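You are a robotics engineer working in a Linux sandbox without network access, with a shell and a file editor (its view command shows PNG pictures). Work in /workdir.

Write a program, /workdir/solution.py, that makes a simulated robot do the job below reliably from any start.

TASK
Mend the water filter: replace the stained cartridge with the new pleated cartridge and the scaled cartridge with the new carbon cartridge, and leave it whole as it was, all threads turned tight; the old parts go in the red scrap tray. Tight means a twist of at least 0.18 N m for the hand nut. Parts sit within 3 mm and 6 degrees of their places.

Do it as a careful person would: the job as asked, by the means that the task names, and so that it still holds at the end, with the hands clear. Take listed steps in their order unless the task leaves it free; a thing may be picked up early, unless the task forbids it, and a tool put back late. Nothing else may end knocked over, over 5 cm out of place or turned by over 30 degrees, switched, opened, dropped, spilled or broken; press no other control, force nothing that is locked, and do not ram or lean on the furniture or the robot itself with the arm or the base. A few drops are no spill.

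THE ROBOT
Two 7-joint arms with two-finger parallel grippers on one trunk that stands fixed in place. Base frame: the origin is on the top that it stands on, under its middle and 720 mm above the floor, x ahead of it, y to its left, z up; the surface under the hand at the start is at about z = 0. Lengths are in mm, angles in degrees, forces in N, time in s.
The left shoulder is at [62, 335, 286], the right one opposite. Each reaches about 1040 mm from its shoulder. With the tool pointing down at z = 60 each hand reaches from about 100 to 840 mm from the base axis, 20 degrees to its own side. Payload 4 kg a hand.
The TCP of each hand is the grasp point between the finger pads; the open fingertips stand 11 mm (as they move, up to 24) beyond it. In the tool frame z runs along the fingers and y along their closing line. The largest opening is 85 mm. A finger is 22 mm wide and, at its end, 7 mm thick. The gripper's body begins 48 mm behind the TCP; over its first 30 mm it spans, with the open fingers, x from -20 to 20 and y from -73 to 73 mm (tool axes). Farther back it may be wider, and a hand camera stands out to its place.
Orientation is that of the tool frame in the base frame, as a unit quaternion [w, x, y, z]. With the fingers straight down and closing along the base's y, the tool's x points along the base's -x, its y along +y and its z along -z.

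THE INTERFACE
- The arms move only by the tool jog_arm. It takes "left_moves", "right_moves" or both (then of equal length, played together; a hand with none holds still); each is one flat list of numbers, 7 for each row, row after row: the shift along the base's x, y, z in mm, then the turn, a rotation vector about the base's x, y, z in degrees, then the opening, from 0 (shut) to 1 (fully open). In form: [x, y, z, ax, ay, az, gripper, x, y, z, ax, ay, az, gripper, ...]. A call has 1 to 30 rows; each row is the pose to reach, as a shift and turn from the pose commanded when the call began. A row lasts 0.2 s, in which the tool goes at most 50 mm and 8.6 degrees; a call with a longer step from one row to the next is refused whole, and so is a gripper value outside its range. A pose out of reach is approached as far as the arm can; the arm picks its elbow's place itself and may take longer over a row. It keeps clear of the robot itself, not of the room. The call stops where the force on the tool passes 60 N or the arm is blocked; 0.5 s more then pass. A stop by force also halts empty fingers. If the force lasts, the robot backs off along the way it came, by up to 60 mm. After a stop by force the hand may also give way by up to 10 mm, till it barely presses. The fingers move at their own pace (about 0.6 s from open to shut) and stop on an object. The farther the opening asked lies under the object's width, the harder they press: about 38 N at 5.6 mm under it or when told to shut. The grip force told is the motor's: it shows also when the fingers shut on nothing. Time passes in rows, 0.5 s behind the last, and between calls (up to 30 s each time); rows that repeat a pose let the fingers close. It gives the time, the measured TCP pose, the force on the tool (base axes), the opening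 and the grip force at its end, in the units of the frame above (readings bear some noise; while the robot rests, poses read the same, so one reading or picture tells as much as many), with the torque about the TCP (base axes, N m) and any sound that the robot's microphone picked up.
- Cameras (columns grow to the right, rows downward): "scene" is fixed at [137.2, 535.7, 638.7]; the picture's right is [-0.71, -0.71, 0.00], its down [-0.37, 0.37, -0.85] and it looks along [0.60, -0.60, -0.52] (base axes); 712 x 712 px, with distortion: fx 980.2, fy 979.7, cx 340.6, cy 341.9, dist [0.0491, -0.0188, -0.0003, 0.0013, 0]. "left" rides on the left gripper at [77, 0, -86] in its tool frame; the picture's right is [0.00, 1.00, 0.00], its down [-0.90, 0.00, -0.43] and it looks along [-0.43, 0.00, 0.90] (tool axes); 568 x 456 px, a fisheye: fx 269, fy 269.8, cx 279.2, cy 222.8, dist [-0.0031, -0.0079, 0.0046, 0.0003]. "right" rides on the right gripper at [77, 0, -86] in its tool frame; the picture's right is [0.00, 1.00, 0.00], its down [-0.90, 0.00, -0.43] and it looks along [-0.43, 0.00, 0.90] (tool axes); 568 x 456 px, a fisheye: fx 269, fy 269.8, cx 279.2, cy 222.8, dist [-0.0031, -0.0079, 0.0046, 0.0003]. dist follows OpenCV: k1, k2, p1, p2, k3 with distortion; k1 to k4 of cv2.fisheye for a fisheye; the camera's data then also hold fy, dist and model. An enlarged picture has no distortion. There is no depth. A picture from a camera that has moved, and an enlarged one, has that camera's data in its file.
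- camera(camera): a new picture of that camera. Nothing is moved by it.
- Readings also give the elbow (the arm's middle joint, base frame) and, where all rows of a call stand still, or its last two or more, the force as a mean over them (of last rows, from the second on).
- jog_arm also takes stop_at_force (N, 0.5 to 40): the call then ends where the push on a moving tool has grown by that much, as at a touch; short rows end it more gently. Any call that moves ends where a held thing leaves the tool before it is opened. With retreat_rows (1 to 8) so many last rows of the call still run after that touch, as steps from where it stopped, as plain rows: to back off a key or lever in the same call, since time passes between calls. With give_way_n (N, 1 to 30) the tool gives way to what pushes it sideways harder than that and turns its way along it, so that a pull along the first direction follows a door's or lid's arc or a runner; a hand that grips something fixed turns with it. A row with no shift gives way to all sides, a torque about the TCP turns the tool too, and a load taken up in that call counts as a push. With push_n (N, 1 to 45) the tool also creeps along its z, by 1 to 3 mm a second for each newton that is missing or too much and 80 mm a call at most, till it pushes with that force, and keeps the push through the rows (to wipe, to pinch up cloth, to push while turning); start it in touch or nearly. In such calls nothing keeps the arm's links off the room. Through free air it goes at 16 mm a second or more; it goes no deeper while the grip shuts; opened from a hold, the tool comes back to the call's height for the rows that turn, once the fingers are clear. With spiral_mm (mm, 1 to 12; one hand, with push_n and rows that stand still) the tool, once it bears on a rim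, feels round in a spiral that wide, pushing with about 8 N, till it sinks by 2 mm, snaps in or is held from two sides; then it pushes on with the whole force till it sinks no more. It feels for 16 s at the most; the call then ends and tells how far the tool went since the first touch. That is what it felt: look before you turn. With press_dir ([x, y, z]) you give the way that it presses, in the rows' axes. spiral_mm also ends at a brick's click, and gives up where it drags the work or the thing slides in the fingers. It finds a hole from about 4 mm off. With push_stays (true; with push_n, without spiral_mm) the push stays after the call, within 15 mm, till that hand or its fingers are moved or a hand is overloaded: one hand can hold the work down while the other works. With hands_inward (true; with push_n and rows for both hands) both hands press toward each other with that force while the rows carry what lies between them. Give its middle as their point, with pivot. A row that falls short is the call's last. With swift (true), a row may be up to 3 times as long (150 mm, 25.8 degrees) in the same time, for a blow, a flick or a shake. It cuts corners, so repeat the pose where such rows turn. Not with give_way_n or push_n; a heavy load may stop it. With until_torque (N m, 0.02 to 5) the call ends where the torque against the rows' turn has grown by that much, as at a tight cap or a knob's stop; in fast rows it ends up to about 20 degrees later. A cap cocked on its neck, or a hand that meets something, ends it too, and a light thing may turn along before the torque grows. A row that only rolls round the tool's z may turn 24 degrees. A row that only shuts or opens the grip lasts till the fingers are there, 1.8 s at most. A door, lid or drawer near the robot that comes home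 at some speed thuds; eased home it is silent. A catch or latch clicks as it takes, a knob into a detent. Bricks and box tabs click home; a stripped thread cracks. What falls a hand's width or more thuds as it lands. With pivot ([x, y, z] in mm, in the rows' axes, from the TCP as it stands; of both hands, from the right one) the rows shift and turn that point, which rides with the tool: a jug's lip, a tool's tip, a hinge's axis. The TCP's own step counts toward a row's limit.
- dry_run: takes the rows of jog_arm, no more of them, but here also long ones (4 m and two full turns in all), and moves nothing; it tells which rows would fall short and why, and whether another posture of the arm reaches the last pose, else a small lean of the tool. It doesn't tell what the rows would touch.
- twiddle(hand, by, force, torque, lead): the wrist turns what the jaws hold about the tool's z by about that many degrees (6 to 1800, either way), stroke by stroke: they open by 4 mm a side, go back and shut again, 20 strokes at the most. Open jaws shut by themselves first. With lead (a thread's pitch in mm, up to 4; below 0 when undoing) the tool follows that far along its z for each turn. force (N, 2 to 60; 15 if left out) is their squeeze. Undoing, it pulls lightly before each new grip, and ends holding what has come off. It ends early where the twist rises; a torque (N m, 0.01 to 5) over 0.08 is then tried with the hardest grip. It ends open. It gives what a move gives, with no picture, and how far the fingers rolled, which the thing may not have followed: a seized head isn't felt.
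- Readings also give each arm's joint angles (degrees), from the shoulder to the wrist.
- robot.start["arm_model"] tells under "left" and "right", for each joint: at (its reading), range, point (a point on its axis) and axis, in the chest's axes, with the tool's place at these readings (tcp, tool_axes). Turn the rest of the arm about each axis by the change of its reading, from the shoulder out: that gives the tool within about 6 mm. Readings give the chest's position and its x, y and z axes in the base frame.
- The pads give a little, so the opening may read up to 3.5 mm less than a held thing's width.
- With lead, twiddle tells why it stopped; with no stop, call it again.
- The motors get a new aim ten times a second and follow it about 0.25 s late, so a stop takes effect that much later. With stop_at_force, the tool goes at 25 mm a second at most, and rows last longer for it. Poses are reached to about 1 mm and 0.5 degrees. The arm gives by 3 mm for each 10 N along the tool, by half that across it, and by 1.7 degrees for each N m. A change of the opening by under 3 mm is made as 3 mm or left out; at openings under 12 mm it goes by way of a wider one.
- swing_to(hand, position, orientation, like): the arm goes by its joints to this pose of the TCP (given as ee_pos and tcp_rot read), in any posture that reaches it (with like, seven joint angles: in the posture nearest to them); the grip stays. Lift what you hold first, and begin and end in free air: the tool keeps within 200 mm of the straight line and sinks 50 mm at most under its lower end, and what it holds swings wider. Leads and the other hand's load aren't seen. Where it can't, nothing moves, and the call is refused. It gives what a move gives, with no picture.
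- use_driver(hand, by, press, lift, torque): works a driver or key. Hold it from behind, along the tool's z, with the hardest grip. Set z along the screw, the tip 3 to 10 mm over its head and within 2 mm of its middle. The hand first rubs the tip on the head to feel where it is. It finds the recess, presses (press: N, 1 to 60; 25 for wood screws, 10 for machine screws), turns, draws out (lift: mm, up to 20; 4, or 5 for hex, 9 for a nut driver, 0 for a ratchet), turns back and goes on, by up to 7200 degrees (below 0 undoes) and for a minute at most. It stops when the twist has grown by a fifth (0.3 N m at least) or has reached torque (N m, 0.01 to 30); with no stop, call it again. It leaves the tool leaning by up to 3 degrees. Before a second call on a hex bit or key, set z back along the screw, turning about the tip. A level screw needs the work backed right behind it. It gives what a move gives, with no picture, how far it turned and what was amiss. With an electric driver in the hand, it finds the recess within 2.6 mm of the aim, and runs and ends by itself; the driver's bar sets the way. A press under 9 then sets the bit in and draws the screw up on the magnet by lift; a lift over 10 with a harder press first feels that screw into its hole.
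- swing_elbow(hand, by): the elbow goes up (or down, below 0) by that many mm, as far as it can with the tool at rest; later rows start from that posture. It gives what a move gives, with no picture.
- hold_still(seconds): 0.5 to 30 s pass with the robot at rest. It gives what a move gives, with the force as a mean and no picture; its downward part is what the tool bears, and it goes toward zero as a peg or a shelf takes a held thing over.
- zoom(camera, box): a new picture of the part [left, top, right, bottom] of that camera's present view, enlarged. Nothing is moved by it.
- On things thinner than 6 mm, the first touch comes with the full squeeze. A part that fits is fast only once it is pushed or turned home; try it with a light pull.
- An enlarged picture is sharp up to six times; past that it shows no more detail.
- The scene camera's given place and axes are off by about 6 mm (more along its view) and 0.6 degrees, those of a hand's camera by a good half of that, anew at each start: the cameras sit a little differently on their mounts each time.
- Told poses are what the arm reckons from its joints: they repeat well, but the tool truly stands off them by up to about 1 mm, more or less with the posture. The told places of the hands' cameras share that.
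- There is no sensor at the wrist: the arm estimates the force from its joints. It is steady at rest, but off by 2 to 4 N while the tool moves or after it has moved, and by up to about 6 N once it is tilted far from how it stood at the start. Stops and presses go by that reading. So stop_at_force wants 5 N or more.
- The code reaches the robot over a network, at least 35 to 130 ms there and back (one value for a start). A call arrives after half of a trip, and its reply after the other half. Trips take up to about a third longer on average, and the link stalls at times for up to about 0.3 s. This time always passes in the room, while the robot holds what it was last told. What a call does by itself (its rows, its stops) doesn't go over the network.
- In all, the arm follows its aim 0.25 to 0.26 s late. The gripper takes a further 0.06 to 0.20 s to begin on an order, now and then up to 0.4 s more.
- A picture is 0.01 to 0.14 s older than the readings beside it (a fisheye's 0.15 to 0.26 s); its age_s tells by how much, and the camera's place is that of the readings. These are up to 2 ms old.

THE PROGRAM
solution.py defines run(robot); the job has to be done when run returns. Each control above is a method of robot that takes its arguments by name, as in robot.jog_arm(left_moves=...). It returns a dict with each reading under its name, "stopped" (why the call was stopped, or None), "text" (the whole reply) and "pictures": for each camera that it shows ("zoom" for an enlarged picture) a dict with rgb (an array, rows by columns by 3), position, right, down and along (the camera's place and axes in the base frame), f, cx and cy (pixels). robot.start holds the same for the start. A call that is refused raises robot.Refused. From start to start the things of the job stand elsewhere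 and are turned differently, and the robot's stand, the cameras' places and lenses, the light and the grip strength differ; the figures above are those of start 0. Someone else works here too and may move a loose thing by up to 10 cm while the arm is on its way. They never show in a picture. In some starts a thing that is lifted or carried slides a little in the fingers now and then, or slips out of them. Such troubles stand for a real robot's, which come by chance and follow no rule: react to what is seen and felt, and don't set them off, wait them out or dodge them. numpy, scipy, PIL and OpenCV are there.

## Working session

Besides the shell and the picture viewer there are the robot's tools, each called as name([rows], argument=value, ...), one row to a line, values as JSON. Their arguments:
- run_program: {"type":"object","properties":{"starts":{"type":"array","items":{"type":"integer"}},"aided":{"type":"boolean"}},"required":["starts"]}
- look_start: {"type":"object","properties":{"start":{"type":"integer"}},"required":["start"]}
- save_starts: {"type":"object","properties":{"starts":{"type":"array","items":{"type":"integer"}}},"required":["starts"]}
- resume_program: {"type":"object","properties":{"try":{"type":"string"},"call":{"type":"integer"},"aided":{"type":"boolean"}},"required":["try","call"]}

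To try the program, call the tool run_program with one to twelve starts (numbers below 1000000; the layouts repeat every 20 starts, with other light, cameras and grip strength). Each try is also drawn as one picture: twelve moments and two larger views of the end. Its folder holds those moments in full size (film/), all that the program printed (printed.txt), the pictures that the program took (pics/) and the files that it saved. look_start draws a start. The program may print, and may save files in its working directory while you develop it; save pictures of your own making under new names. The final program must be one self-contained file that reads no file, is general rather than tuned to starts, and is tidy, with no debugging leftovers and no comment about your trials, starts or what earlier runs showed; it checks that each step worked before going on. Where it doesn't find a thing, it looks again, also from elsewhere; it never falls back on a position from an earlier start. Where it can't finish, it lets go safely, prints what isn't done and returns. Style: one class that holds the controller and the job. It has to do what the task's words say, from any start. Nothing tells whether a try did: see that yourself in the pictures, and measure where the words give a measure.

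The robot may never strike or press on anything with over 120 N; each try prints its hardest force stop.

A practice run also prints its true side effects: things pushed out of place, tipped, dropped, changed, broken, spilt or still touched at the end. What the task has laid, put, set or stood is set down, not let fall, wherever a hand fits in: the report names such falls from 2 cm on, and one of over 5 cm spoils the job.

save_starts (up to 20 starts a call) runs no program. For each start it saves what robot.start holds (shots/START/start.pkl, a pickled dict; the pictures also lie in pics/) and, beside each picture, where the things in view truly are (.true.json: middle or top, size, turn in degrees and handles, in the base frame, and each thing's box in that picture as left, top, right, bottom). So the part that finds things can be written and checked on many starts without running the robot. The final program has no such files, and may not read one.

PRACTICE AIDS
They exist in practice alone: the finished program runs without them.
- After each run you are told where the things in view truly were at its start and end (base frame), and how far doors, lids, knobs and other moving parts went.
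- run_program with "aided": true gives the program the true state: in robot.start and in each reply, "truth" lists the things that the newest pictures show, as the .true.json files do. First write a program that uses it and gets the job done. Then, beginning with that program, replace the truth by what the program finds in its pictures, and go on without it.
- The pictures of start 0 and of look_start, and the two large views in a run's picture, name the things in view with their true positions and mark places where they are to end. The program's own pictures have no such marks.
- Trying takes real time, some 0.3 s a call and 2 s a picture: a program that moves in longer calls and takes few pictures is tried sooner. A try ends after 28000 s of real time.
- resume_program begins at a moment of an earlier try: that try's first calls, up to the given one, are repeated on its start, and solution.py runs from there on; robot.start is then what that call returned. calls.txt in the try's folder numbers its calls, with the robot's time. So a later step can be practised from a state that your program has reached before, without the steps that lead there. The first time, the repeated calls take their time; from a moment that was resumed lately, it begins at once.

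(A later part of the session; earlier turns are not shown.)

View /workdir/runs/030_start105/film.png

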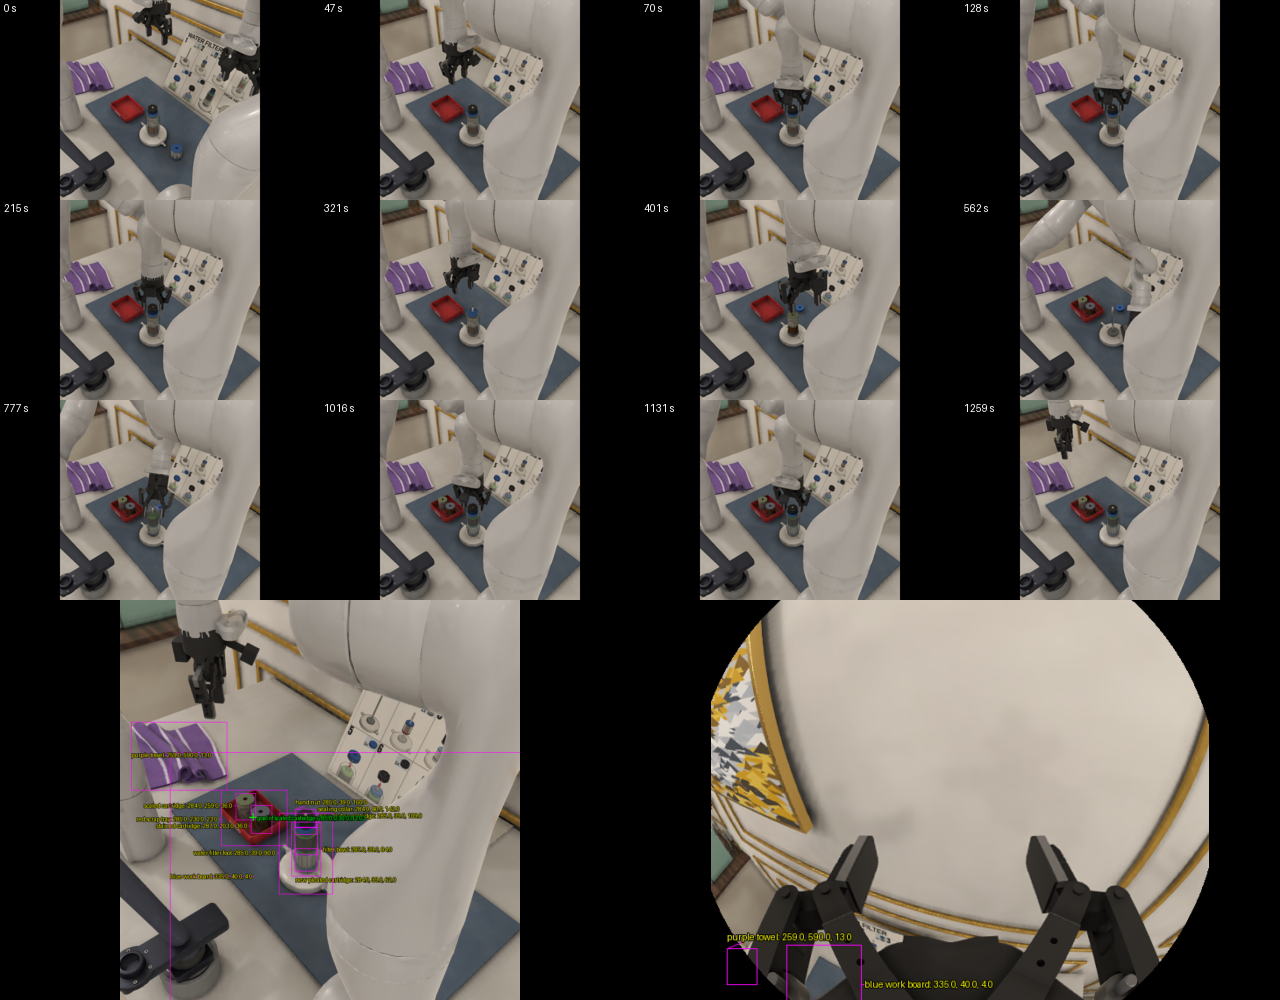

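```bash
cd /workdir && sed -n 420,900p solution.py
```

```text
        spots = np.c_[self.room.x[::5, ::5].ravel(), self.room.y[::5, ::5].ravel()]
        free = self.room.free[::5, ::5].ravel()
        spots, free = spots[free > 0], free[free > 0]
        bowl, others = self.parts["filter bowl"], [self.bulk(other) for other in self.loose_parts(part)]
        if part is not bowl and bowl.place == "rod" and self.parts["stained cartridge"].place == "rod":
            others += [(*xy, bowl.radius, bowl.height) for xy, _ in self.parking(bowl)[:1]]
        cost = np.linalg.norm(spots - self.rod, axis=1) / 300
        for x, y, radius, top in [*self.obstacles(part), *others, (*self.rod, 80, FOOT_TOP)]:
            gap = np.linalg.norm(spots - [x, y], axis=1) - radius
            free = np.minimum(free, gap)
            cost = np.maximum(cost, 3 * (1 - gap / (60 + max(0.6 * top, part.height * (radius > 5)))))
        cost += (40 / np.maximum(free, 1)) ** 3
        cost += 5 * np.maximum(0, 1 - self.wall_distance(np.c_[spots, 0 * free]) / (80 + part.height))
        cost += np.maximum(0, np.linalg.norm(spots - SHOULDER[:2], axis=1) - 580 - 3 * part.tilt) / 40
        for other in [*others, self.tray.xy]:      # nothing is to be carried over another thing
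            apart = np.angle((spots - self.rod) @ [1, 1j] / ((other[:2] - self.rod) @ [1, 1j]), deg=True)
            cost += 0.8 * np.exp(-(apart / 16) ** 2)
        for other in self.shunned:
            cost += 4 * (np.linalg.norm(spots - other.point[:2], axis=1) < 60)
        return [(spots[i], cost[i]) for i in np.argsort(cost)[:12] if free[i] > part.radius + 15]

    def tray_spots(self, part):
        """The roomiest places in the tray for a cartridge, each with its cost."""
        others = [self.bulk(other) for other in self.loose_parts(part)]
        found = []
        for offset in [(x, y) for x in (-36, -28, 28, 36) for y in (-18, -8, 0, 8, 18)]:
            xy = self.in_tray(offset)
            gap = min(*(TRAY_HALF - np.abs(offset) - 4), 40,
                      *(np.linalg.norm(xy - other[:2]) - other[2] for other in others)) - part.radius
            if gap > -20:
                found.append((xy, 6 / gap if gap > 2 else 12 - gap))
        return found

    def leads_on(self, part, hold):
        """Whether a part that is put down with this hold is upright, or can well be turned further."""
        if not hold.end.axis:
            return True
        axis = frame(hold.head, hold.tilt) @ hold.end.axis
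        centre = np.array([*hold.point[:2], BOARD_TOP + self.stature(part, axis)])
        onward = [each for each in self.rescuing_holds(part, centre, axis, BOARD_TOP) if each.cost < 3]
        return any(self.carries(part, onward, "board", [(centre[:2], 0.0)], BOARD_TOP, limit=4))

    def carries(self, part, starts, goal, spots, level, limit=6):
        """Pairs of holds, cheapest first, between which the arm can carry a part with limited strain."""
        ends = [hold for end in {hold.end for hold in starts} for xy, cost in spots
                for hold in self.holds(part, goal, xy, level, end, cost)]
        pairs = [(a.cost + b.cost + np.abs(a.angles - b.angles).max() / 150, a, b)
                 for a in starts for b in ends if a.branch == b.branch and a.end == b.end]
        dead_ends = set()
        for _, a, b in sorted(pairs, key=lambda pair: pair[0]):
            if id(b) in dead_ends:
                continue
            poses = np.linspace([*a.point[:2], a.head, a.tilt], [*b.point[:2], b.head, b.tilt], 9)
            angles, strains = zip(*(self.joints(np.array([x, y, part.aloft]), head, tilt, a.branch)
                                    for x, y, head, tilt in poses))
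            if max(strains[2:]) < limit and np.abs(np.diff(angles, axis=0)).max() < 7.5 * limit:
                if self.leads_on(part, b):
                    yield a, b
                else:
                    dead_ends.add(id(b))

    def plan(self, part, starts, goal):
        """The best pair of holds between which the part can be carried to its goal, or two Nones."""
        if goal == "rod":
            spots, level = [(self.rod, 0.0)], part.seat
        elif goal == "tray":
            spots, level = self.tray_spots(part), TRAY_FLOOR
        else:
            spots, level = self.parking(part), BOARD_TOP
        return next(self.carries(part, starts, goal, spots, level), (None, None))

    def first_hold(self, part, goal):
        """How best to take a part that is to go to a goal, or None."""
        if part.place == "rod":
            part.xy = self.rod
        pose = part.fallen or Record(centre=np.array([*part.xy, part.base + part.height / 2]), axis=UP)
        starts = []
        if not part.fallen:
            usual = Grip(part.tilt, part.grip, 2 * part.radius, None)
            starts += self.holds(part, part.place, part.xy, part.base, usual)
        if goal == "board" and part.place != "rod":
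            starts += self.rescuing_holds(part, pose.centre, pose.axis, part.base)
        return self.plan(part, starts, goal)[0]

    def dragging_holds(self, part):
        """The ways to put the shut fingertips on a part and draw it toward more room or nearer by."""
        obstacles, height = self.obstacles(part), self.bulk(part)[3] - part.base
        for angle in range(0, 360, 30):
            shift = DRAG * np.array([*unit(angle), 0])
            stops = [*part.xy, part.base + part.radius] + np.outer([0.3, 0.6, 1], shift)
            cost = sum(400 / max(self.clearance(stop[None], part.radius - 10, obstacles), 1) for stop in stops)
            cost += abs(np.linalg.norm(stops[-1, :2] - SHOULDER[:2]) - 480) / 10
            for tilt in range(-40, 41, 20):
                end = Grip(tilt, height + FINGERTIP @ unit(abs(tilt)), -PLAY, None)
                for hold in self.holds(part, part.place, part.xy - part.radius / 2 * unit(angle), part.base, end, cost):
                    if self.clearance(*self.hand(hold.point + shift, hold.head, tilt, 0), obstacles) > 1:
                        yield Record(**vars(hold), shift=shift)

    # ------------------------------------------------------------------ seeing

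    def camera_on_hand(self, picture):
        point, axes = self.pose()
        return Record(position=(picture["position"] - point) @ axes,
                      axes=np.array([picture[k] for k in ("right", "down", "along")]) @ axes)

    def project(self, picture, points, lens=None):
        """Pixels at which points of the base frame show, and the slopes of their rays."""
        lens = self.lens if lens is None else lens
        axes = np.array([picture[k] for k in ("right", "down", "along")])
        local = (np.asarray(points, float) - picture["position"]) @ axes.T - lens[:3]
        local = local @ Rotation.from_rotvec(lens[3:], degrees=True).as_matrix()
        slope = local[..., :2] / np.maximum(local[..., 2:], 1e-3)
        bent = slope
        if picture.get("model") == "fisheye":
            size = np.maximum(np.linalg.norm(slope, axis=-1, keepdims=True), 1e-9)
            angle = np.arctan(size)
            bent = slope / size * angle * np.polyval([*picture["dist"][::-1], 1], angle ** 2)
        return bent * [picture["f"], picture.get("fy", picture["f"])] + [picture["cx"], picture["cy"]], slope

    def shoot(self, points=None):
        """A picture of the whole view or, enlarged, of the given points."""
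        if points is None:
            picture = dict(self.call("camera", camera="left")["pictures"]["left"])
        else:
            point, axes = self.pose()
            right, down, along = self.mount.axes @ axes.T
            view = dict(self.camera, position=point + axes @ self.mount.position,
                        right=right, down=down, along=along)
            pixels = self.project(view, np.reshape(points, (-1, 3)))[0]
            size = np.array(self.camera["rgb"].shape[1::-1])
            half = np.clip(np.ptp(pixels, axis=0).max() / 2, 40, size[1] / 2 - 1)
            middle = np.clip((pixels.min(axis=0) + pixels.max(axis=0)) / 2, half, size - half - 1)
            box = [int(v) for v in (*(middle - half), *(middle + half))]
            picture = dict(self.call("zoom", camera="left", box=box)["pictures"]["zoom"])
        red, green, blue = np.moveaxis(np.log(picture["rgb"].astype(np.float32) + 6), 2, 0)
        picture["tones"] = np.dstack([red - green, blue - green, (red + green + blue) / 3])
        return picture

    def sample(self, picture, points, blur=0.0):
        """Colours at a grid of points, and which of the points the picture shows."""
        pixels, slope = self.project(picture, points)
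        tones = cv2.GaussianBlur(picture["tones"], (0, 0), blur) if blur > 0.4 else picture["tones"]
        shown = np.all((pixels > 1) & (pixels < np.array(tones.shape[1::-1]) - 2), axis=-1)
        if picture.get("model") == "fisheye":
            shown &= (np.linalg.norm(slope, axis=-1) < 1.5) & (slope[..., 1] < 0.12)
        pixels = np.clip(pixels, -5, 5000).astype(np.float32)
        return cv2.remap(tones, pixels, None, cv2.INTER_LINEAR, borderMode=cv2.BORDER_REPLICATE), shown

    def flatten(self, picture, centre, height, half, step):
        """What the picture shows on a level plane, as a map."""
        axis = step * np.arange(-int(half / step), int(half / step) + 1)
        x, y = np.meshgrid(centre[0] + axis, centre[1] + axis)
        shrink = step * picture["f"] / max(picture["position"][2] - height, 20)
        tones, shown = self.sample(picture, np.dstack([x, y, np.full_like(x, height)]), 0.5 * shrink)
        return Record(x=x, y=y, step=step, tones=tones, shown=shown)

    def likeness(self, tones, colour):
        """How much each cell looks like a colour, from 0 to 1."""
        colour = np.array(colour)
        spread = 0.09 + 0.22 * np.hypot(*colour[:2])
        apart = (tones - self.board_colour - colour) / [spread, spread, 0.7]
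        return np.exp(-0.5 * np.sum(apart ** 2, axis=-1)).astype(np.float32)

    def reddish(self, tones):
        """Which cells have the tray's colour."""
        apart = tones - self.board_colour
        return (apart[..., 0] > RED[0] / 2) & (np.abs(apart[..., 1] - RED[1]) < 0.45)

    @staticmethod
    def edges(plan, blur=1.0, crest=0.0):
        """For each cell, how clear an edge is there (up to 1) with twice its normal's angle.
        With crest, a strong edge counts no wider than a faint one."""
        dy, dx = np.gradient(cv2.GaussianBlur(plan.tones, (0, 0), blur), axis=(0, 1))
        xx, yy, xy = (np.sum(a * b, axis=2) * plan.shown for a, b in ((dx, dx), (dy, dy), (dx, dy)))
        energy = xx + yy
        usual = (4 - crest) * np.median(energy[plan.shown]) + crest * cv2.GaussianBlur(energy, (0, 0), 2.5)
        return ((xx - yy + 2j * xy) / (energy + usual + 1e-9)).astype(np.complex64)

    def ring_score(self, plan, radii):
        """For each cell, the share of the circles round it that runs along an edge."""
        edges, score = self.edges(plan), 0
        for radius in radii:
            kernel, angle = band(plan.step, radius - plan.step, radius + plan.step)
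            score += cv2.filter2D(edges.real.copy(), -1, kernel * np.cos(2 * angle))
            score += cv2.filter2D(edges.imag.copy(), -1, kernel * np.sin(2 * angle))
        return score / len(radii)

    def disc_score(self, plan, radius, colour):
        """For each cell, how well a disc of a colour round it stands out."""
        alike = self.likeness(plan.tones, colour) * plan.shown
        inside = cv2.filter2D(alike, -1, band(plan.step, 0.55 * radius, 0.9 * radius)[0])
        return inside - cv2.filter2D(alike, -1, band(plan.step, 1.1 * radius, 1.45 * radius)[0])

    def trace(self, picture, centre, rings, lobes=0):
        """Fits concentric level circles (radius, height) to the edges near them."""
        angles = np.linspace(0, 2 * np.pi, 120, endpoint=False)
        shape = [np.ones_like(angles)] + [f(lobes * angles) for f in (np.cos, np.sin) if lobes]
        design = np.hstack([np.tile(np.c_[np.cos(angles), np.sin(angles)], (len(rings), 1)),
                            np.kron(np.eye(len(rings)), np.transpose(shape))])
        width = 0.35 + 0.06 * rings[0][0] + 0.2 * lobes
        offsets = np.linspace(-width, width, 41)
        centre = np.array(centre, float)
        for _ in range(2):
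            edges = []
            for radius, height in rings:
                tones, shown = self.sample(picture, circles(centre, radius + offsets, height, angles), 1.0)
                change = np.linalg.norm(np.gradient(cv2.blur(tones, (3, 3)), axis=1), axis=2)
                best = np.argmax(change * np.exp(-0.7 * (offsets / width) ** 2), axis=1)
                edges.append(np.where(shown.all(axis=1), offsets[best], 10 * width))
            edges, fit = np.concatenate(edges), np.zeros(design.shape[1])
            for scale in width * np.array([1.5, 1.0, 0.7, 0.5, 0.35, 0.25, 0.25]):
                weight = np.maximum(0, 1 - ((edges - design @ fit) / scale) ** 2)
                fit = np.linalg.lstsq(design * weight[:, None], edges * weight, rcond=None)[0]
            centre += fit[:2]
        return Record(xy=centre, radius=rings[0][0] + fit[2], support=np.mean(weight > 0.3))

    def measure(self, picture, guess, reach, rings, colour=None, lobes=0):
        """Finds concentric circles within reach of a guess; None where they do not show."""
        radius, height = rings[0]
        step = max(radius / (12 if lobes else 36), 0.7 * (picture["position"][2] - height) / picture["f"])
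        plan = self.flatten(picture, guess, height, reach + 1.5 * radius, step)
        if not plan.shown.any():
            return None
        score = self.ring_score(plan, [ring[0] for ring in rings])
        if colour:
            score = (score + self.disc_score(plan, radius, colour)) / 2
        score[np.hypot(plan.x - guess[0], plan.y - guess[1]) > reach] = -1
        best = np.unravel_index(np.argmax(score), score.shape)
        found = self.trace(picture, (plan.x[best], plan.y[best]), rings, lobes)
        found.score = score[best]
        return found if found.score > 0.25 and found.support > 0.35 else None

    def measure_top(self, picture, part, xy, base, reach):
        """Measures the top of a standing part. Its boss shows there when it is upside down."""
        knurled, level = part.colour is BLACK, base + part.height
        rings = [(part.radius - 0.7 * knurled, level - 0.7)]
        found = self.measure(picture, xy, reach, rings, part.colour, 8 * knurled)
        if found:
            boss = part.colour and part.rings[2:] and self.measure(picture, found.xy, 3, [(part.rings[2][0], level)])
            found.centre, found.axis = np.array([*found.xy, base + part.height / 2]), -UP if boss else UP
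            found.whole = not part.colour or (found.score > 0.5 and found.support > 0.78)
        return found

    def sight_part(self, part, xy, base, reach):
        """Takes an enlarged picture of a standing part's top and measures it."""
        picture = self.shoot(circles(xy, [reach + 1.2 * part.radius], base + part.height, AROUND))
        return self.measure_top(picture, part, xy, base, reach)

    def sight_foot(self, reach=12):
        """Takes an enlarged picture of the filter and measures the rim of its foot."""
        picture = self.shoot([circles(self.rod, [FOOT_RIM[0] + reach], FOOT_RIM[1], AROUND),
                              circles(self.rod, [4 + reach], ROD_TIP, AROUND)])
        rim = self.measure(picture, self.rod, reach, [FOOT_RIM])
        if not rim:
            raise LookupError("the filter is not where it was")
        return picture, rim

    def sight_rod(self):
        """Measures where the rod stands: first by the rim of the foot, then by its own tip."""
        picture, rim = self.sight_foot()
        tip = self.measure(picture, rim.xy, 3.5, TIP_RINGS)
        if not tip:
            raise LookupError("the tip of the rod is not to be seen")
        self.rod = tip.xy
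        return self.rod

    def on_board(self, x, y):
        corners = self.outline
        sides = [(x - a[0]) * (b[1] - a[1]) - (y - a[1]) * (b[0] - a[0]) > 0
                 for a, b in zip(corners, np.roll(corners, 1, axis=0))]
        return np.all(sides, axis=0) | ~np.any(sides, axis=0)

    def search(self, picture, centre, half, radius, height, colour, spared=None):
        """The best match for a round top that belongs to none of the other parts."""
        plan = self.flatten(picture, centre, height, half, 1.0 if half < 200 else 2.0)
        score = self.ring_score(plan, [radius])
        if colour:
            score = (score + self.disc_score(plan, radius, colour)) / 2
        score -= 0.15 * ~self.on_board(plan.x, plan.y)
        eye = np.array(picture["position"])
        for other in self.parts.values() if spared else ():
            if other is not spared and other.place in ("rod", "board", "tray"):
                xy = self.rod if other.place == "rod" else other.xy
                x, y = eye[:2] + (xy - eye[:2]) * (eye[2] - height) / (eye[2] - other.base - other.height)
                score[np.hypot(plan.x - x, plan.y - y) < 15] = 0
        cell = np.unravel_index(np.argmax(score), score.shape)
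        return Record(score=score[cell], xy=np.array([plan.x[cell], plan.y[cell]]))

    def search_board(self, pictures, *top, spared=None):
        """Where a round top (radius, height, colour) shows best on or near the board, or None."""
        middle, half = self.outline.mean(axis=0), np.ptp(self.outline, axis=0).max() / 2 + 120
        best = max((self.search(picture, middle, half, *top, spared) for picture in pictures), key=by_score)
        return best.xy if best.score > 0.35 else None

    def find_tray(self, picture):
        """The tray's middle and long axis from its red outline, or None."""
        middle, half = self.outline.mean(axis=0), np.ptp(self.outline, axis=0).max() / 2 + 120
        plan = self.flatten(picture, middle, TRAY_RIM, half, 1.5)
        red = self.reddish(plan.tones) & plan.shown
        count, labels, stats, _ = cv2.connectedComponentsWithStats(red.astype(np.uint8))
        if count < 2:
            return None
        blob = labels == 1 + np.argmax(stats[1:, cv2.CC_STAT_AREA])
        centre, size, angle = cv2.minAreaRect(np.c_[plan.x[blob], plan.y[blob]].astype(np.float32))
        if size[0] < size[1]:
            size, angle = size[::-1], angle + 90
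        excess = np.array(size) / 2 - TRAY_HALF
        if np.any(excess < -4) or np.any(excess > 12):
            return None
        axes = np.array([unit(angle), unit(angle + 90)])
        away = axes @ (centre - np.array(picture["position"][:2]))
        shift = np.sign(away) * excess * (np.abs(away) > TRAY_HALF)      # the near wall shows too
        return Record(xy=centre + shift @ axes, angle=angle, distance=np.linalg.norm(away))

    def map_board(self, pictures):
        """Learns the board's colour, its outline and where it is bare."""
        plans = [self.flatten(picture, (520, 0), BOARD_TOP, 520, 3.0) for picture in pictures]
        tones = np.vstack([plan.tones[plan.shown] for plan in plans])
        blueness = tones[:, 1] - tones[:, 0] - 0.5 * tones[:, 2]
        self.board_colour = np.median(tones[blueness > np.percentile(blueness, 80)], axis=0)
        bare = np.any([(np.linalg.norm((plan.tones - self.board_colour) / [1, 1, 5], axis=2) < 0.13)
                       & plan.shown for plan in plans], axis=0)
        bare = cv2.morphologyEx(bare.astype(np.uint8), cv2.MORPH_CLOSE, np.ones((3, 3)))
        bare = cv2.morphologyEx(bare, cv2.MORPH_OPEN, np.ones((7, 7)))
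        _, labels, stats, _ = cv2.connectedComponentsWithStats(bare)
        bare = labels == 1 + np.argmax(stats[1:, cv2.CC_STAT_AREA])
        x, y = plans[0].x, plans[0].y
        self.outline = cv2.boxPoints(cv2.minAreaRect(np.c_[x[bare], y[bare]].astype(np.float32)))
        self.room = Record(x=x, y=y, free=3.0 * cv2.distanceTransform(bare.astype(np.uint8), cv2.DIST_L2, 5))
        self.map_walls(pictures)

    def map_walls(self, pictures):
        """Planes (inward normal, offset) to keep within: far out where the table beside the board is
        bare, close and sloping along a side that has something like the leaflet on it."""
        walls = []
        for a, b in zip(self.outline, np.roll(self.outline, 1, axis=0)):
            out = (a + b) / 2 - self.outline.mean(axis=0)
            out /= np.linalg.norm(out)
            strip = np.linspace(a, b, 120)[:, None] + np.linspace(20, 110, 25)[:, None] * out
            busy = []
            for picture in pictures:
                tones, shown = self.sample(picture, np.dstack([strip, np.zeros(strip.shape[:2])]))
                busy += list((np.abs(tones[..., 2] - cv2.blur(tones[..., 2], (5, 5))) > 0.08)[shown])
            for away, slope in ((15, 57), (190, 90)) if np.mean(busy) > 0.05 else ((400, 90),):
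                up, inward = unit(slope)
                walls.append([*(-inward * out), up, inward * (a @ out + away)])
        self.walls = np.array(walls)

    def survey(self):
        """Pictures of the table from several high places, other ones each time."""
        shift = 40 * unit(137 * self.surveys) if self.surveys else np.zeros(2)
        self.surveys += 1
        pictures = []
        for point, tilt in SURVEY:
            point = np.array(point) + [*shift, 0]
            self.swing(point, bearing(point), tilt, 1)
            pictures.append(self.shoot())
        return pictures

    def overlook(self, xy, half=FIELD, aside=0.0):
        """An enlarged picture of a place from high above it, or from about so far aside;
        None where the arm cannot look."""
        views, obstacles = [], self.obstacles(None)
        for head in bearing(xy) + np.arange(-90, 91, 30):
            for tilt in range(-30, 50, 10):
                axes = frame(head, tilt)
                offset, ray = axes @ self.mount.position, axes @ self.mount.axes.T @ [0, -0.36, 1]
                eye = ray * (300 + offset[2]) / ray[2]
                point = [*xy, 0] + eye - offset
                cost = self.joints(point, head, tilt, 1)[1] + np.sum((eye[:2] - aside) ** 2) / 120 ** 2
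                if cost < 10 and self.clearance(*self.hand(point, head, tilt, FULL_OPENING), obstacles) > 0:
                    views.append((cost, point, head, tilt))
        for _, point, head, tilt in sorted(views, key=lambda view: view[0])[:3]:
            with suppress(LookupError):
                self.swing(point, head, tilt, 1)
                return self.shoot(circles(xy, [half], BOARD_TOP, AROUND))
        return None

    def scan(self, xy):
        """Pictures from over a place and then from all round it, each with its middle."""
        for centre in [xy] + [xy + 1.3 * FIELD * unit(angle) for angle in range(0, 360, 45)]:
            picture = self.overlook(centre)
            if picture:
                self.tray = self.find_tray(picture) or self.tray
                yield picture, centre

    def locate_filter(self):
        """Finds the filter again from above, and gives the picture that shows it."""
        for picture, centre in self.scan(self.rod):
            found = self.search(picture, centre, FIELD, *FOOT_RIM, WHITE)
            if found.score > 0.4:
                self.rod = found.xy
                return picture
        raise LookupError("the filter is not to be seen")

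    def edge_view(self, picture, centre, half, part):
        """A picture's edges by direction, as they show on a level plane, less those of the other things."""
        plan = self.flatten(picture, centre, BOARD_TOP + part.radius, half, 1.0)
        view = Record(eye=np.array(picture["position"]), level=BOARD_TOP + part.radius,
                      corner=np.array([plan.x[0, 0], plan.y[0, 0]]))
        kept = np.ones(plan.x.shape, np.uint8)
        for other in self.parts.values() if part.colour else ():
            if other is not part and other.place != "lost" and not other.fallen:
                xy = self.rod if other.place == "rod" else other.xy
                ends = [circles(xy, [other.radius + 4], other.base + z, AROUND) for z in (0, other.height)]
                cv2.fillConvexPoly(kept, cv2.convexHull(self.cells(view, np.vstack(ends)).astype(np.int32)), 0)
        plan.tones[cv2.dilate(self.reddish(plan.tones).astype(np.uint8), np.ones((2, 2))) > 0] = self.board_colour
        corners = np.array([[*self.in_tray(TRAY_HALF * (x, y)), z]
                            for x in (-1, 1) for y in (-1, 1) for z in (BOARD_TOP, TRAY_RIM)])
        cv2.polylines(kept, [cv2.convexHull(self.cells(view, corners).astype(np.int32))], True, 0, 10)
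        edges = self.edges(plan, 0.8, 1.0) * kept
        layers = [np.abs(edges) * np.maximum(-np.cos(np.angle(edges) - turn * np.pi / 6), 0) ** 4
                  for turn in range(12)]
        view.edges = {slack: np.array([cv2.GaussianBlur(cv2.dilate(layer, np.ones((slack, slack))), (0, 0),
                                                        slack / 5 + 0.4) for layer in layers])
                      for slack in (1, 5)}
        return view

    @staticmethod
    def cells(view, points):
        """Where points show on the plane of an edge view."""
        rays = points - view.eye
        return view.eye[:2] - view.corner + rays[..., :2] * (view.level - view.eye[2]) / rays[..., 2:]

    def match(self, view, part, centres, axes, slack):
        """For each pose of a part, how well all the lines of its outline run along edges."""
        sight = view.eye - centres
        along = np.sum(sight * axes, axis=1, keepdims=True)
        toward = sight - along * axes
        apart = np.linalg.norm(toward, axis=1, keepdims=True) + 1e-6
        basis = np.stack([toward / apart, np.cross(axes, toward / apart), axes], axis=1)
        around = np.linspace(-np.pi, np.pi, 17)
        levels = [height - part.height / 2 for _, height in part.rings]
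        lines = []      # radius, angles, levels, which of its pieces can be seen
        for (radius, _), level in zip(part.rings, levels):
            seen = ((along - level) * level > 0) | (not part.colour)
            if radius in part.walls:
                seen = seen | (np.cos(around[1:] - np.pi / 16) > radius / apart)
            lines.append((radius, around, level, seen))
        for radius in part.walls:
            limb = np.arccos(np.minimum(radius / apart, 1))
            lines += [(radius, side * limb, np.linspace(*levels[:2], 17), apart > radius) for side in (-1, 1)]
        edges, support, length = view.edges[slack], 0, 0
        for radius, angles, level, seen in lines:
            local = np.stack(np.broadcast_arrays(radius * np.cos(angles), radius * np.sin(angles), level), axis=-1)
            cells = self.cells(view, centres[:, None] + local @ basis)
            steps, middles = np.diff(cells, axis=1), (cells[:, 1:] + cells[:, :-1]) / 2
            weight = np.hypot(steps[..., 0], steps[..., 1]) * seen
            layer = np.rint(np.arctan2(steps[..., 1], steps[..., 0]) / np.pi * 12).astype(int) % 12
            column, row = np.moveaxis(np.clip(np.rint(middles).astype(int), 0, edges.shape[1] - 1), -1, 0)
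            support += np.sum(edges[layer, row, column] * weight, axis=1) ** 0.25 * weight.sum(axis=1) ** 0.75
            length += weight.sum(axis=1)
        misses = sum(np.linalg.norm(centres[:, :2] - xy, axis=1) < 30 for xy in part.missed)
        return (support / length) ** 4 * 0.75 ** misses * (1 if part.colour else 1.8)      # glass shows faintly

    @staticmethod
    def stature(part, axes):
        """How high the centre of a part is over what it rests on."""
        return part.radius * np.hypot(axes[..., 0], axes[..., 1]) + part.height / 2 * np.abs(axes[..., 2])

    def refine(self, views, part, centre, axis):
        """The pose near a guess at which a part's outline best fits the views."""
        scatter = np.random.default_rng(0)
        for spread in (6, 4, 4, 3, 3, 2, 2, 1, 1, 0.5):
            centres = centre + spread * scatter.normal(size=(400, 3))
            axes = axis + spread * scatter.normal(size=(400, 3)) / max(part.radius, part.height / 2)
            axes /= np.linalg.norm(axes, axis=1, keepdims=True)
            centres[:, 2] = np.maximum(centres[:, 2], self.ground(centres[:, :2]) + self.stature(part, axes) - 6)
            scores = np.mean([self.match(view, part, centres, axes, 5 if spread > 2 else 1) for view in views], axis=0)
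            best = np.argsort(-scores)[:10]
            centre, axis = centres[best].mean(axis=0), axes[best].mean(axis=0)
        return Record(centre=centre, axis=axis / np.linalg.norm(axis), score=scores[best].mean())

    def guess_poses(self, picture, centre, part):
        """The two best fits to one picture of a part that lies, leans or stands about."""
        view = self.edge_view(picture, centre, FIELD + part.height, part)
        steps = np.arange(-FIELD, FIELD + 1, 5)
        spots = centre + np.dstack(np.meshgrid(steps, steps)).reshape(-1, 2)
        for taken in [other.xy for other in self.loose_parts(part) if not other.fallen] + [self.rod]:
            spots = spots[np.linalg.norm(spots - taken, axis=1) > part.radius + 5]
        leans = [frame(head, 90)[:, 2] for head in range(0, 180, 10)]
```

```bash
cd /workdir && sed -n 900,1354p solution.py
```

```text
        leans = [frame(head, 90)[:, 2] for head in range(0, 180, 10)]
        leans += [frame(head, 130)[:, 2] for head in range(0, 360, 15)]
        sets = [(np.c_[spots, self.ground(spots) + self.stature(part, axis)], axis)
                for axis in leans + [UP] * (not part.colour)]
        if not part.colour:
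            sets.append((np.array([[*self.rod, z + part.height / 2] for z in np.arange(part.seat, ROD_TIP, 4)]), UP))
        sets = [(centres, np.tile(axis, (len(centres), 1))) for centres, axis in sets]
        scores = np.concatenate([self.match(view, part, *poses, 5) for poses in sets])
        centres, axes = map(np.vstack, zip(*sets))
        scores *= self.wall_distance(centres) > 10
        for _ in range(2):
            fit = max((self.refine([view], part, centres[i], axes[i]) for i in np.argsort(-scores)[:8]), key=by_score)
            if fit.score > FAINT:
                yield fit
            scores *= np.linalg.norm(centres[:, :2] - fit.centre[:2], axis=1) > 20 + part.height / 2

    def confirm(self, picture, part, guess, expected):
        """A part's pose from views of it from two more sides. Of its two ends, the one
        that is expected to be its top has the benefit of the doubt."""
        xy, half = guess.centre[:2], 50 + part.height / 2
        way = guess.axis[:2] if abs(guess.axis[2]) < 0.9 else unit(bearing(xy) + 90)
        pictures = [self.overlook(xy, half + 20, side * 200 * way / np.linalg.norm(way)) for side in (-1, 1)]
        views = [self.edge_view(each, xy, 2 * half, part) for each in [picture, *pictures] if each]
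        fits = [self.refine(views, part, guess.centre, end * guess.axis) for end in (1, -1)]
        found = max(fits, key=lambda fit: fit.score * (1 + 0.05 * fit.axis @ expected))
        if not part.rings[2:] and found.axis[2] < 0:
            found.axis *= -1
        tones = self.sample(picture, circles(found.centre, [3, 6], found.centre[2], AROUND))[0]
        if part.colour is BLACK:      # its lobes blur its outline, but it is darker than the board
            found.score *= 1.3 if np.median(tones[..., 2]) < self.board_colour[2] else 0.6
        if part.colour and self.over_tray(found.centre[:2]):      # half hidden, but not red
            found.score *= 1.5 if np.mean(self.reddish(tones)) < 0.3 else 0.6
        return found

    def find_standing(self, picture, centre, part):
        """The pose of a coloured part that sits on the rod or stands on either end, or None."""
        if np.linalg.norm(part.xy - self.rod) < 40:
            found = self.measure_top(picture, part, self.rod, self.rest(part), 5)
            if found and found.score > 0.5:
                found.axis = UP
                return found
        guess = self.search(picture, centre, FIELD, part.radius, BOARD_TOP + part.height, part.colour, part)
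        if guess.score < 0.4:
            return None
        picture = self.overlook(guess.xy, 3 * part.radius) or picture
        found = self.measure_top(picture, part, guess.xy, float(self.ground(guess.xy)), 12)
        return found if found and found.whole else None

    def sightings(self, part, expected):
        """Poses that a part may have, from near its last place outward."""
        for picture, centre in self.scan(part.xy):
            standing = part.colour and self.find_standing(picture, centre, part)
            if standing:
                yield standing
            for guess in self.guess_poses(picture, centre, part):
                yield self.confirm(picture, part, guess, expected)

    def locate(self, part, expected=0 * UP):
        """Finds a part that may be on the rod, or standing or lying anywhere near its last place."""
        part.place, part.fallen = "lost", None
        found = Record(score=0.0)
        for sighting in self.sightings(part, expected):
            found = max(found, sighting, key=by_score)
            if found.score > CLEAR:
                break
        if found.score < FAINT:
            raise RuntimeError(f"the {part.name} is not to be found")
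        part.xy, part.fallen = found.centre[:2], None if found.axis[2] > 0.99 else found
        part.place, part.base = self.footing(part.xy)
        if not part.fallen and np.linalg.norm(part.xy - self.rod) < 12:
            part.place, part.base = "rod", max(found.centre[2] - part.height / 2, part.seat)

    def fit_lens(self, sightings):
        """Fits the camera's mount and the rod's place to rings (radius, height) that were seen."""
        def misfit(values):
            errors = [values[:3] / 4, values[3:6] / 0.4]
            for picture, (radius, level), pixels, doubt in sightings:
                model = self.project(picture, circles(values[6:], [radius], level, AROUND[::2]), values[:6])[0]
                errors.append((model - pixels).ravel() * (picture["position"][2] - level) / picture["f"] / doubt)
            return np.concatenate(errors)

        fit = least_squares(misfit, [*self.lens, *self.rod], loss="soft_l1")
        self.lens, self.rod = fit.x[:6], fit.x[6:]

    def calibrate(self):
        """Works out how the camera sits on the hand from views of the filter from all round."""
        def sighting(picture, ring, found, doubt):
            points = circles(found.xy, [found.radius], ring[1], AROUND[::2])
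            return picture, ring, self.project(picture, points)[0], doubt

        rims, tips = [], []
        for turn, back, height in ((0, 70, 260), (-100, 70, 215), (100, 70, 215), (0, 70, 215), (0, 0, 215)):
            head = bearing(self.rod) + turn
            self.move([*(self.rod - back * unit(head)), height], head, 0)
            picture, rim = self.sight_foot(18)
            rims.append(sighting(picture, FOOT_RIM, rim, 0.8 if back else 4.0))
        self.fit_lens(rims)
        for picture, *_ in rims:
            tip = self.measure(picture, self.rod, 5, TIP_RINGS)
            tips += [sighting(picture, TIP_RINGS[0], tip, 0.4)] if tip else []
        if len(tips) < 4:
            raise LookupError("the tip of the rod is not to be seen")
        self.fit_lens(rims + tips)

    # ---------------------------------------------------------------- handling

    @staticmethod
    def rest(part):
        """How high a part comes to rest when it is put on the rod."""
        return THREAD_START if part.colour is BLACK else part.seat

    def reach(self, xy, height):
        if self.lower(xy, height):
            raise LookupError("the hand met something on its way down")

    def hover(self, hold):
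        """Brings the hand to the look point of a hold, with the fingers set for it."""
        self.hold = hold
        self.shunned.append(hold)      # unless the fingers get there
        self.rise(SWING)
        self.open_round()
        self.swing([*hold.look[:2], SWING], hold.head, hold.tilt, hold.branch)
        self.reach(hold.look[:2], hold.look[2])

    def drag(self, part):
        """Draws a part that cannot be gripped a little way along. Tells whether it could be reached."""
        hold = min(self.dragging_holds(part), key=lambda hold: hold.cost, default=None)
        if not hold:
            return False
        self.hover(hold)
        part.place = "lost"
        self.settle(np.array([*hold.point[:2], hold.point[2] + 15]), hold.head, hold.tilt)
        if self.lower(hold.point[:2], hold.point[2] - 10, step=2.5):
            for goal in self.pose()[0], self.pose()[0] + hold.shift:
                self.move(goal, step=3, push_n=10, press_dir=[0, 0, -1])
        else:
            part.missed.append(part.xy)
        self.shunned.pop()
        self.rise(hold.look[2], 15)
        self.set_fingers(FULL_OPENING)
        self.locate(part)
        return True

    def approach(self, part, hold):
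        """Looks at a part closely and brings the open fingers down round it."""
        self.hover(hold)
        if part.place == "rod":
            hold.point[:2] = self.sight_rod()
        elif hold.blind:
            part.place = "lost"      # to be looked for again unless it is gripped
        else:
            found = self.sight_part(part, part.xy, part.base, 15)
            if not found or not found.whole:
                part.place = "lost"
                raise LookupError(f"the {part.name} is not where it was")
            if found.axis[2] < 0:
                part.fallen = found
                raise LookupError(f"the {part.name} is upside down")
            hold.point[:2] = found.xy
        self.settle(np.array([*hold.point[:2], hold.look[2] - 10]), hold.head, hold.tilt)
        self.reach(hold.point[:2], hold.point[2])
        self.settle(hold.point, hold.head, hold.tilt)
        self.shunned.pop()

    def pick(self, part, hold):
        self.approach(part, hold)
        if part.place == "rod" and part.colour is BLACK:
            self.unscrew(part)
        self.close_on(part)
        step = 12 if part.place == "rod" else 25
        self.held, part.place, part.fallen, part.laid, part.missed = part, "hand", None, False, []
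        self.rise(part.aloft, step)
        self.blocked = 0.0

    def put(self, part, goal):
        self.rise(part.aloft, 12)
        point, head, tilt = self.stance()
        start = Record(point=point, head=head, tilt=tilt, end=self.hold.end, cost=0.0,
                       branch=np.sign(self.now["left_joint angles"][5]))
        start.angles = self.joints(point, head, tilt, start.branch)[0]
        hold = self.plan(part, [start], goal)[1]
        if not hold:
            raise RuntimeError(f"there is no clear way to bring the {part.name} to the {goal}")
        self.hold = hold
        if goal == "rod":
            self.thread_on(part, hold)
        else:
            self.set_down(part, hold)
        self.held, part.place, part.xy = None, "lost", self.pose()[0][:2]
        self.open_round(10 if goal == "tray" else PLAY)
        self.rise(hold.look[2], 15)
        if goal == "rod":
            self.move(hold.look, hold.head, hold.tilt)
            if np.linalg.norm(self.sight_rod() - part.xy) > 10:
                raise LookupError(f"the {part.name} has missed the rod")
            if not self.press_home(part, self.rest(part)):
                raise LookupError(f"the {part.name} is not on its seat")
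        else:
            self.locate(part, frame(hold.head, hold.tilt) @ hold.end.axis if hold.end.axis else UP)
        part.laid = not part.fallen

    def feel_base(self, part, level):
        """Presses on a part at the rod with the fingertips, one on each side of the rod.
        Gives the height of its base, or None where nothing is felt near that level."""
        point, head, tilt = self.stance()
        over = part.height + FINGERTIP @ unit(tilt)
        self.settle(np.array([*self.rod, point[2]]), head, tilt)
        self.set_fingers(24)
        touched = self.lower(self.rod, level + over + 14) or self.lower(self.rod, level + over - 10, step=2.5)
        base = self.pose()[0][2] - over
        self.rise(point[2], 15)
        self.open_round()
        return base if touched else None

    def press_home(self, part, level):
        """Tells whether a part on the rod sits at a level when it is pressed down."""
        base = self.feel_base(part, level)
        if base is None:
            part.place = "lost"
            raise LookupError(f"the {part.name} is not on the rod")
        seated = abs(base - level) < 2.5
        part.place, part.base = "rod", level if seated else max(base, part.seat)
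        return seated

    def set_down(self, part, hold):
        """Lowers the held part till it touches. A touch that comes early by the same height
        at two places shows that the part has slid that far in the fingers."""
        xy, level = hold.point[:2], hold.point[2]
        near = [top for x, y, radius, top in map(self.bulk, self.loose_parts())
                if np.linalg.norm(xy - [x, y]) < radius + 150]
        self.shunned.append(hold)      # unless the part gets there
        self.move([*xy, part.aloft], hold.head, hold.tilt, step=25)
        self.move([*xy, max([TRAY_RIM + 15, *near]) + 15 + max(part.grip, hold.end.grip)], step=25)
        if not self.lower(xy, level + 10):
            self.lower(xy, level - 12, step=2)
        before, self.blocked = self.blocked, self.pose()[0][2] - level
        if self.blocked > 14 and abs(self.blocked - before) > 3:
            raise LookupError(f"something is in the way of the {part.name}")
        self.shunned.pop()

    def thread_on(self, part, hold):
        """Brings the held part over the rod and slides it down to its seat."""
        aside = 52 if "cartridge" in part.name else 80
        self.move([*(self.rod - aside * unit(hold.head)), part.aloft], hold.head, hold.tilt, step=25)
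        xy, point = self.sight_rod(), self.pose()[0]
        found = "cartridge" in part.name and self.sight_part(part, point[:2], point[2] - part.grip, 8)
        if found and found.support > 0.65:
            xy = xy + point[:2] - found.xy
        self.settle(np.array([*xy, part.aloft]), hold.head, hold.tilt)
        level = part.grip + self.rest(part)
        self.lower(xy, level - 6, step=2.5)
        for angle in (0, 180, 90, 270):
            height = self.pose()[0][2]
            if height < level + 2:
                return
            if height < level + 10:      # on the edge of its seat, unless it has slid in the fingers
                self.move([*(xy + 1.2 * unit(angle)), height + 2])
            else:
                self.call("jog_arm", left_moves=[0.0] * 7, push_n=10, spiral_mm=4, press_dir=[0, 0, -1])
            self.lower(self.pose()[0][:2], level - 6, step=2.5)
        if self.pose()[0][2] > level + 10:
            raise LookupError(f"the {part.name} does not go home on the rod")

    def half_turn(self, nut, way, **options):
        """Spins the nut down (way 1) or up (way -1) its thread. Tells why that stopped, if it did."""
        self.settle(np.array([*self.rod, nut.base + nut.grip]), bearing(self.rod) + 85 * way, 0)
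        reply = self.call("twiddle", hand="left", by=180 * way, lead=PITCH * way, **options)
        nut.base = np.clip(nut.base - way * PITCH / 2, nut.seat, THREAD_START)
        return reply["stopped"] or ""

    def wrench(self, nut, start, angle):
        """Turns the nut anticlockwise from a heading while pressing the filter down, so that it
        cannot turn along. Gives the twist that the nut bore at the end."""
        level = nut.base + nut.grip + 1
        self.settle(np.array([*self.rod, level]), bearing(self.rod) + start, 0)
        self.close_on(nut)
        count = int(abs(angle) / 4) + 1
        rows = [float(v) for i in range(1, count + 1) for v in (0, 0, 0, 0, 0, angle * i / count, 0)]
        strained = self.call("jog_arm", left_moves=rows, push_n=12)["left_moment"][2]
        self.open_round()
        twist = strained - self.now["left_moment"][2]
        self.rise(level + 12)
        return twist

    def unscrew(self, nut):
        if nut.base < THREAD_START:
            self.wrench(nut, 0, 60)
        for _ in range(20):
            stop = self.half_turn(nut, -1)
            if "come off" in stop:
                return
            if "hold nothing" in stop:
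                break
        raise LookupError("the hand nut does not come off")

    def fasten(self):
        """Runs the nut down its thread and turns it on, each stroke from where the last one ended,
        till the twist has been felt three times."""
        nut = self.parts["hand nut"]
        hold = self.first_hold(nut, "rod")
        if not hold:
            raise RuntimeError("there is no clear way to the hand nut")
        self.approach(nut, hold)
        for _ in range(18):
            if self.half_turn(nut, 1, torque=0.2):
                break
        felt = 0
        for start in range(75, -75, -15):
            twist = self.wrench(nut, start, -15)
            felt += twist > TIGHT
            if felt == 3:
                print(f"The hand nut bears a twist of {twist:.2f} N m.")
                self.rise(ROD_TIP + 45)
                self.tight = self.press_home(nut, nut.seat)
                return
        raise LookupError("the hand nut is not getting tight")

    # ----------------------------------------------------------------- the job

    def take_stock(self):
        """Puts the idle arm out of the way and finds the board and all that is on it."""
        self.swing_joints("right", [557, -197, 892], frame(15, 80), [15, 0, 0, 40, 0, 60, 0])
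        pictures = self.survey()
        self.map_board(pictures)
        rod = self.search_board(pictures, *FOOT_RIM, WHITE)
        trays = [tray for tray in map(self.find_tray, pictures) if tray]
        if rod is None or not trays:
            raise LookupError("the filter or the tray is not to be seen")
        self.rod, self.tray = rod, min(trays, key=lambda tray: tray.distance)
        for part in self.parts.values():
            if part.place == "lost":
                xy = self.search_board(pictures, part.radius, BOARD_TOP + part.height, part.colour, spared=part)
                part.xy = self.outline.mean(axis=0) if xy is None else xy
                if xy is None:
                    self.locate(part)
                else:
                    part.place, part.base = self.footing(xy)

    def tell_apart(self):
        """Sees which of the old cartridges is the upper one; the new ones take the same seats."""
        picture = self.locate_filter()
        stained, scaled = (self.parts[name] for name in OLD)
        tones = self.sample(picture, circles(self.rod, [11, 14, 17], scaled.seat + scaled.height, AROUND))[0]
        if np.median(self.likeness(tones, stained.colour)) > np.median(self.likeness(tones, scaled.colour)):
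            scaled.base, stained.base = stained.base, scaled.base
        for old, new in zip((stained, scaled), NEW):
            old.seat = self.parts[new].seat = old.base

    def advance(self, part, goal):
        """Gets a part one step nearer to its goal, and tells whether there was a way to. One that
        has fallen, sits badly on the rod or stands awkwardly is first stood on the board."""
        afresh = part.fallen or part.place == goal == "rod" or goal == "board"
        for target in ["board"] if afresh else [goal, "board"]:
            hold = self.first_hold(part, target)
            if hold:
                self.pick(part, hold)
                self.put(part, target)
                return True
        doubtful = part.fallen and part.fallen.score < CLEAR
        return part.place != "rod" and not doubtful and self.drag(part)

    def bring(self, part, goal):
        """Takes a part from wherever it is to the board, the tray or the rod."""
        for _ in range(8):
            done = part.place == goal and part.laid and not part.fallen
            if done or not self.advance(part, goal):
                break
        if part.place != goal or (goal != "tray" and part.fallen) or (goal == "rod" and not part.laid):
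            raise RuntimeError(f"there is no way to bring the {part.name} to the {goal}")

    def withdraw(self):
        """Puts down what the hand holds and lifts the hand clear."""
        if self.held:
            self.put(self.held, "board")
        if self.now["left_opening"] < 45:
            self.set_fingers(55)
        try:
            self.rise(SWING)
        except LookupError:      # the wrist is at its limit
            self.move([*self.pose()[0][:2], SWING], tilt=10, slack=60)

    def recover(self):
        """Empties the hand and finds again what may have been moved or dropped."""
        self.withdraw()
        if self.rod is not None:
            self.locate_filter()
            for part in self.parts.values():
                if part.place == "lost":
                    self.locate(part)

    def persist(self, step, *arguments):
        for attempt in range(TRIES):
            try:
                if attempt:
                    self.recover()
                return step(*arguments)
            except LookupError as mishap:
                trouble = mishap
                print(f"Trying again: {mishap}.")
        raise RuntimeError(trouble)

    def take_off(self, parts, goal):
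        for part in sorted(parts, key=top_level, reverse=True):
            self.persist(self.bring, part, goal)

    def assemble(self, parts):
        for part in sorted(parts, key=top_level):
            self.persist(self.bring, part, "rod")
        self.persist(self.fasten)

    def mend(self):
        cover, old, new = ([self.parts[name] for name in names] for names in (COVER, OLD, NEW))
        self.persist(self.take_stock)
        self.persist(self.calibrate)
        self.take_off(cover, "board")
        self.persist(self.tell_apart)
        self.take_off(old, "tray")
        self.assemble(new + cover)
        if not self.tight:      # the nut has stopped short of its seat
            self.take_off(cover, "board")
            self.assemble(cover)
        for part in old:
            self.persist(self.locate, part)
            self.persist(self.bring, part, "tray")

    def let_go(self):
        """Leaves the hand empty and clear. What cannot be stood on the board is lowered where it is."""
        for _ in range(3):
            with suppress(LookupError, RuntimeError):
                return self.withdraw()
        with suppress(LookupError):
            self.lower(self.pose()[0][:2], 10)
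        self.held = None
        with suppress(LookupError):
            self.set_fingers(FULL_OPENING)
            self.withdraw()

    def undone(self):
        """What is still missing for the job to be done."""
        missing = [f"the {name} is not in the tray" for name in OLD if self.parts[name].place != "tray"]
        missing += [f"the {name} is not in its place" for name in NEW + COVER if self.parts[name].place != "rod"]
        return missing + ["the hand nut is not tight on its seat"] * (not self.tight)

    def run(self):
        try:
            self.mend()
        except RuntimeError as trouble:
            print(f"Giving up: {trouble}.")
        finally:
            self.let_go()
        print(f"Not done: {'; '.join(self.undone())}." if self.undone() else "The filter is mended.")


def run(robot):
    FilterJob(robot).run()
```

```bash
cd /workdir && cat dev/mont.py; ls runs/030_start106/film runs/030_start106/pics | head -40; ls runs/030_start106/pics | tail -12; grep -n twiddle runs/030_start106/calls.txt
```

```text
import sys,cv2,numpy as np
out=sys.argv[1]; cols=int(sys.argv[2]); S=int(sys.argv[3]); fs=sys.argv[4:]
ims=[]
for f in fs:
    im=cv2.imread(f); k=S/max(im.shape[:2]); im=cv2.resize(im,None,fx=k,fy=k,interpolation=cv2.INTER_AREA if k<1 else cv2.INTER_CUBIC)
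    c=np.zeros((S,S,3),np.uint8); c[:im.shape[0],:im.shape[1]]=im[:S,:S]; cv2.putText(c,f.split('/')[-1][:-4],(3,14),0,0.45,(0,255,255),1); ims.append(c)
while len(ims)%cols: ims.append(np.zeros((S,S,3),np.uint8))
cv2.imwrite(out,np.vstack([np.hstack(ims[i:i+cols]) for i in range(0,len(ims),cols)]))
runs/030_start106/film:
00_0s.png
01_45s.png
02_71s.png
03_127s.png
04_190s.png
05_259s.png
06_374s.png
07_467s.png
08_640s.png
09_883s.png
10_983s.png
11_1113s.png

runs/030_start106/pics:
000_left.json
000_left.png
000_right.json
000_right.png
000_scene.json
000_scene.png
005_left.json
005_left.png
007_left.json
007_left.png
009_left.json
009_left.png
012_zoom.json
012_zoom.png
014_zoom.json
014_zoom.png
018_zoom.json
018_zoom.png
021_zoom.json
021_zoom.png
023_zoom.json
023_zoom.png
029_zoom.json
029_zoom.png
127_zoom.json
404_zoom.json
404_zoom.png
420_zoom.json
420_zoom.png
509_zoom.json
509_zoom.png
511_zoom.json
511_zoom.png
513_zoom.json
513_zoom.png
515_zoom.json
515_zoom.png
37:37 82.5 s twiddle
41:41 102.0 s twiddle
44:44 120.7 s twiddle
47:47 139.3 s twiddle
51:51 158.9 s twiddle
57:57 180.6 s twiddle
63:63 202.3 s twiddle
67:67 222.0 s twiddle
70:70 240.7 s twiddle
73:73 259.3 s twiddle
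79:79 280.9 s twiddle
85:85 300.1 s twiddle
380:380 860.2 s twiddle
383:383 876.5 s twiddle
386:386 892.5 s twiddle
392:392 911.5 s twiddle
396:396 928.5 s twiddle
399:399 944.5 s twiddle
403:403 961.6 s twiddle
406:406 977.7 s twiddle
409:409 993.8 s twiddle
413:413 1010.8 s twiddle
416:416 1026.8 s twiddle
422:422 1045.8 s twiddle
425:425 1068.3 s twiddle
```

```bash
cd /workdir && fs=""; for s in 100 101 102 103 104 105 106 107 108 109 110 111; do f=$(ls runs/030_start$s/film/11_*); cp $f tmp/end_$s.png; fs="$fs tmp/end_$s.png"; done; python dev/mont.py tmp/ends_030.png 4 420 $fs; python -c "
import cv2;print(cv2.imread('/workdir/tmp/end_100.png').shape)"; sed -n 424,456p runs/030_start106/calls.txt | tr '\n' ';'
```

```text
(400, 640, 3)
424 1052.5 s jog_arm;425 1068.3 s twiddle;426 1070.2 s jog_arm;427 1071.9 s jog_arm;428 1073.3 s jog_arm;429 1074.7 s jog_arm;430 1075.6 s jog_arm;431 1076.6 s jog_arm;432 1077.5 s jog_arm;433 1078.5 s jog_arm;434 1080.0 s jog_arm;435 1081.3 s jog_arm;436 1082.7 s jog_arm;437 1083.7 s jog_arm;438 1084.6 s jog_arm;439 1085.6 s jog_arm;440 1086.6 s jog_arm;441 1087.5 s jog_arm;442 1088.7 s jog_arm;443 1090.0 s jog_arm;444 1091.6 s jog_arm;445 1092.6 s jog_arm;446 1093.8 s jog_arm;447 1094.7 s jog_arm;448 1095.9 s jog_arm;449 1097.3 s jog_arm;450 1099.9 s jog_arm;451 1100.8 s jog_arm;452 1102.5 s jog_arm;453 1103.9 s jog_arm;454 1105.1 s jog_arm;455 1106.3 s jog_arm;456 1109.1 s swing_to;
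```

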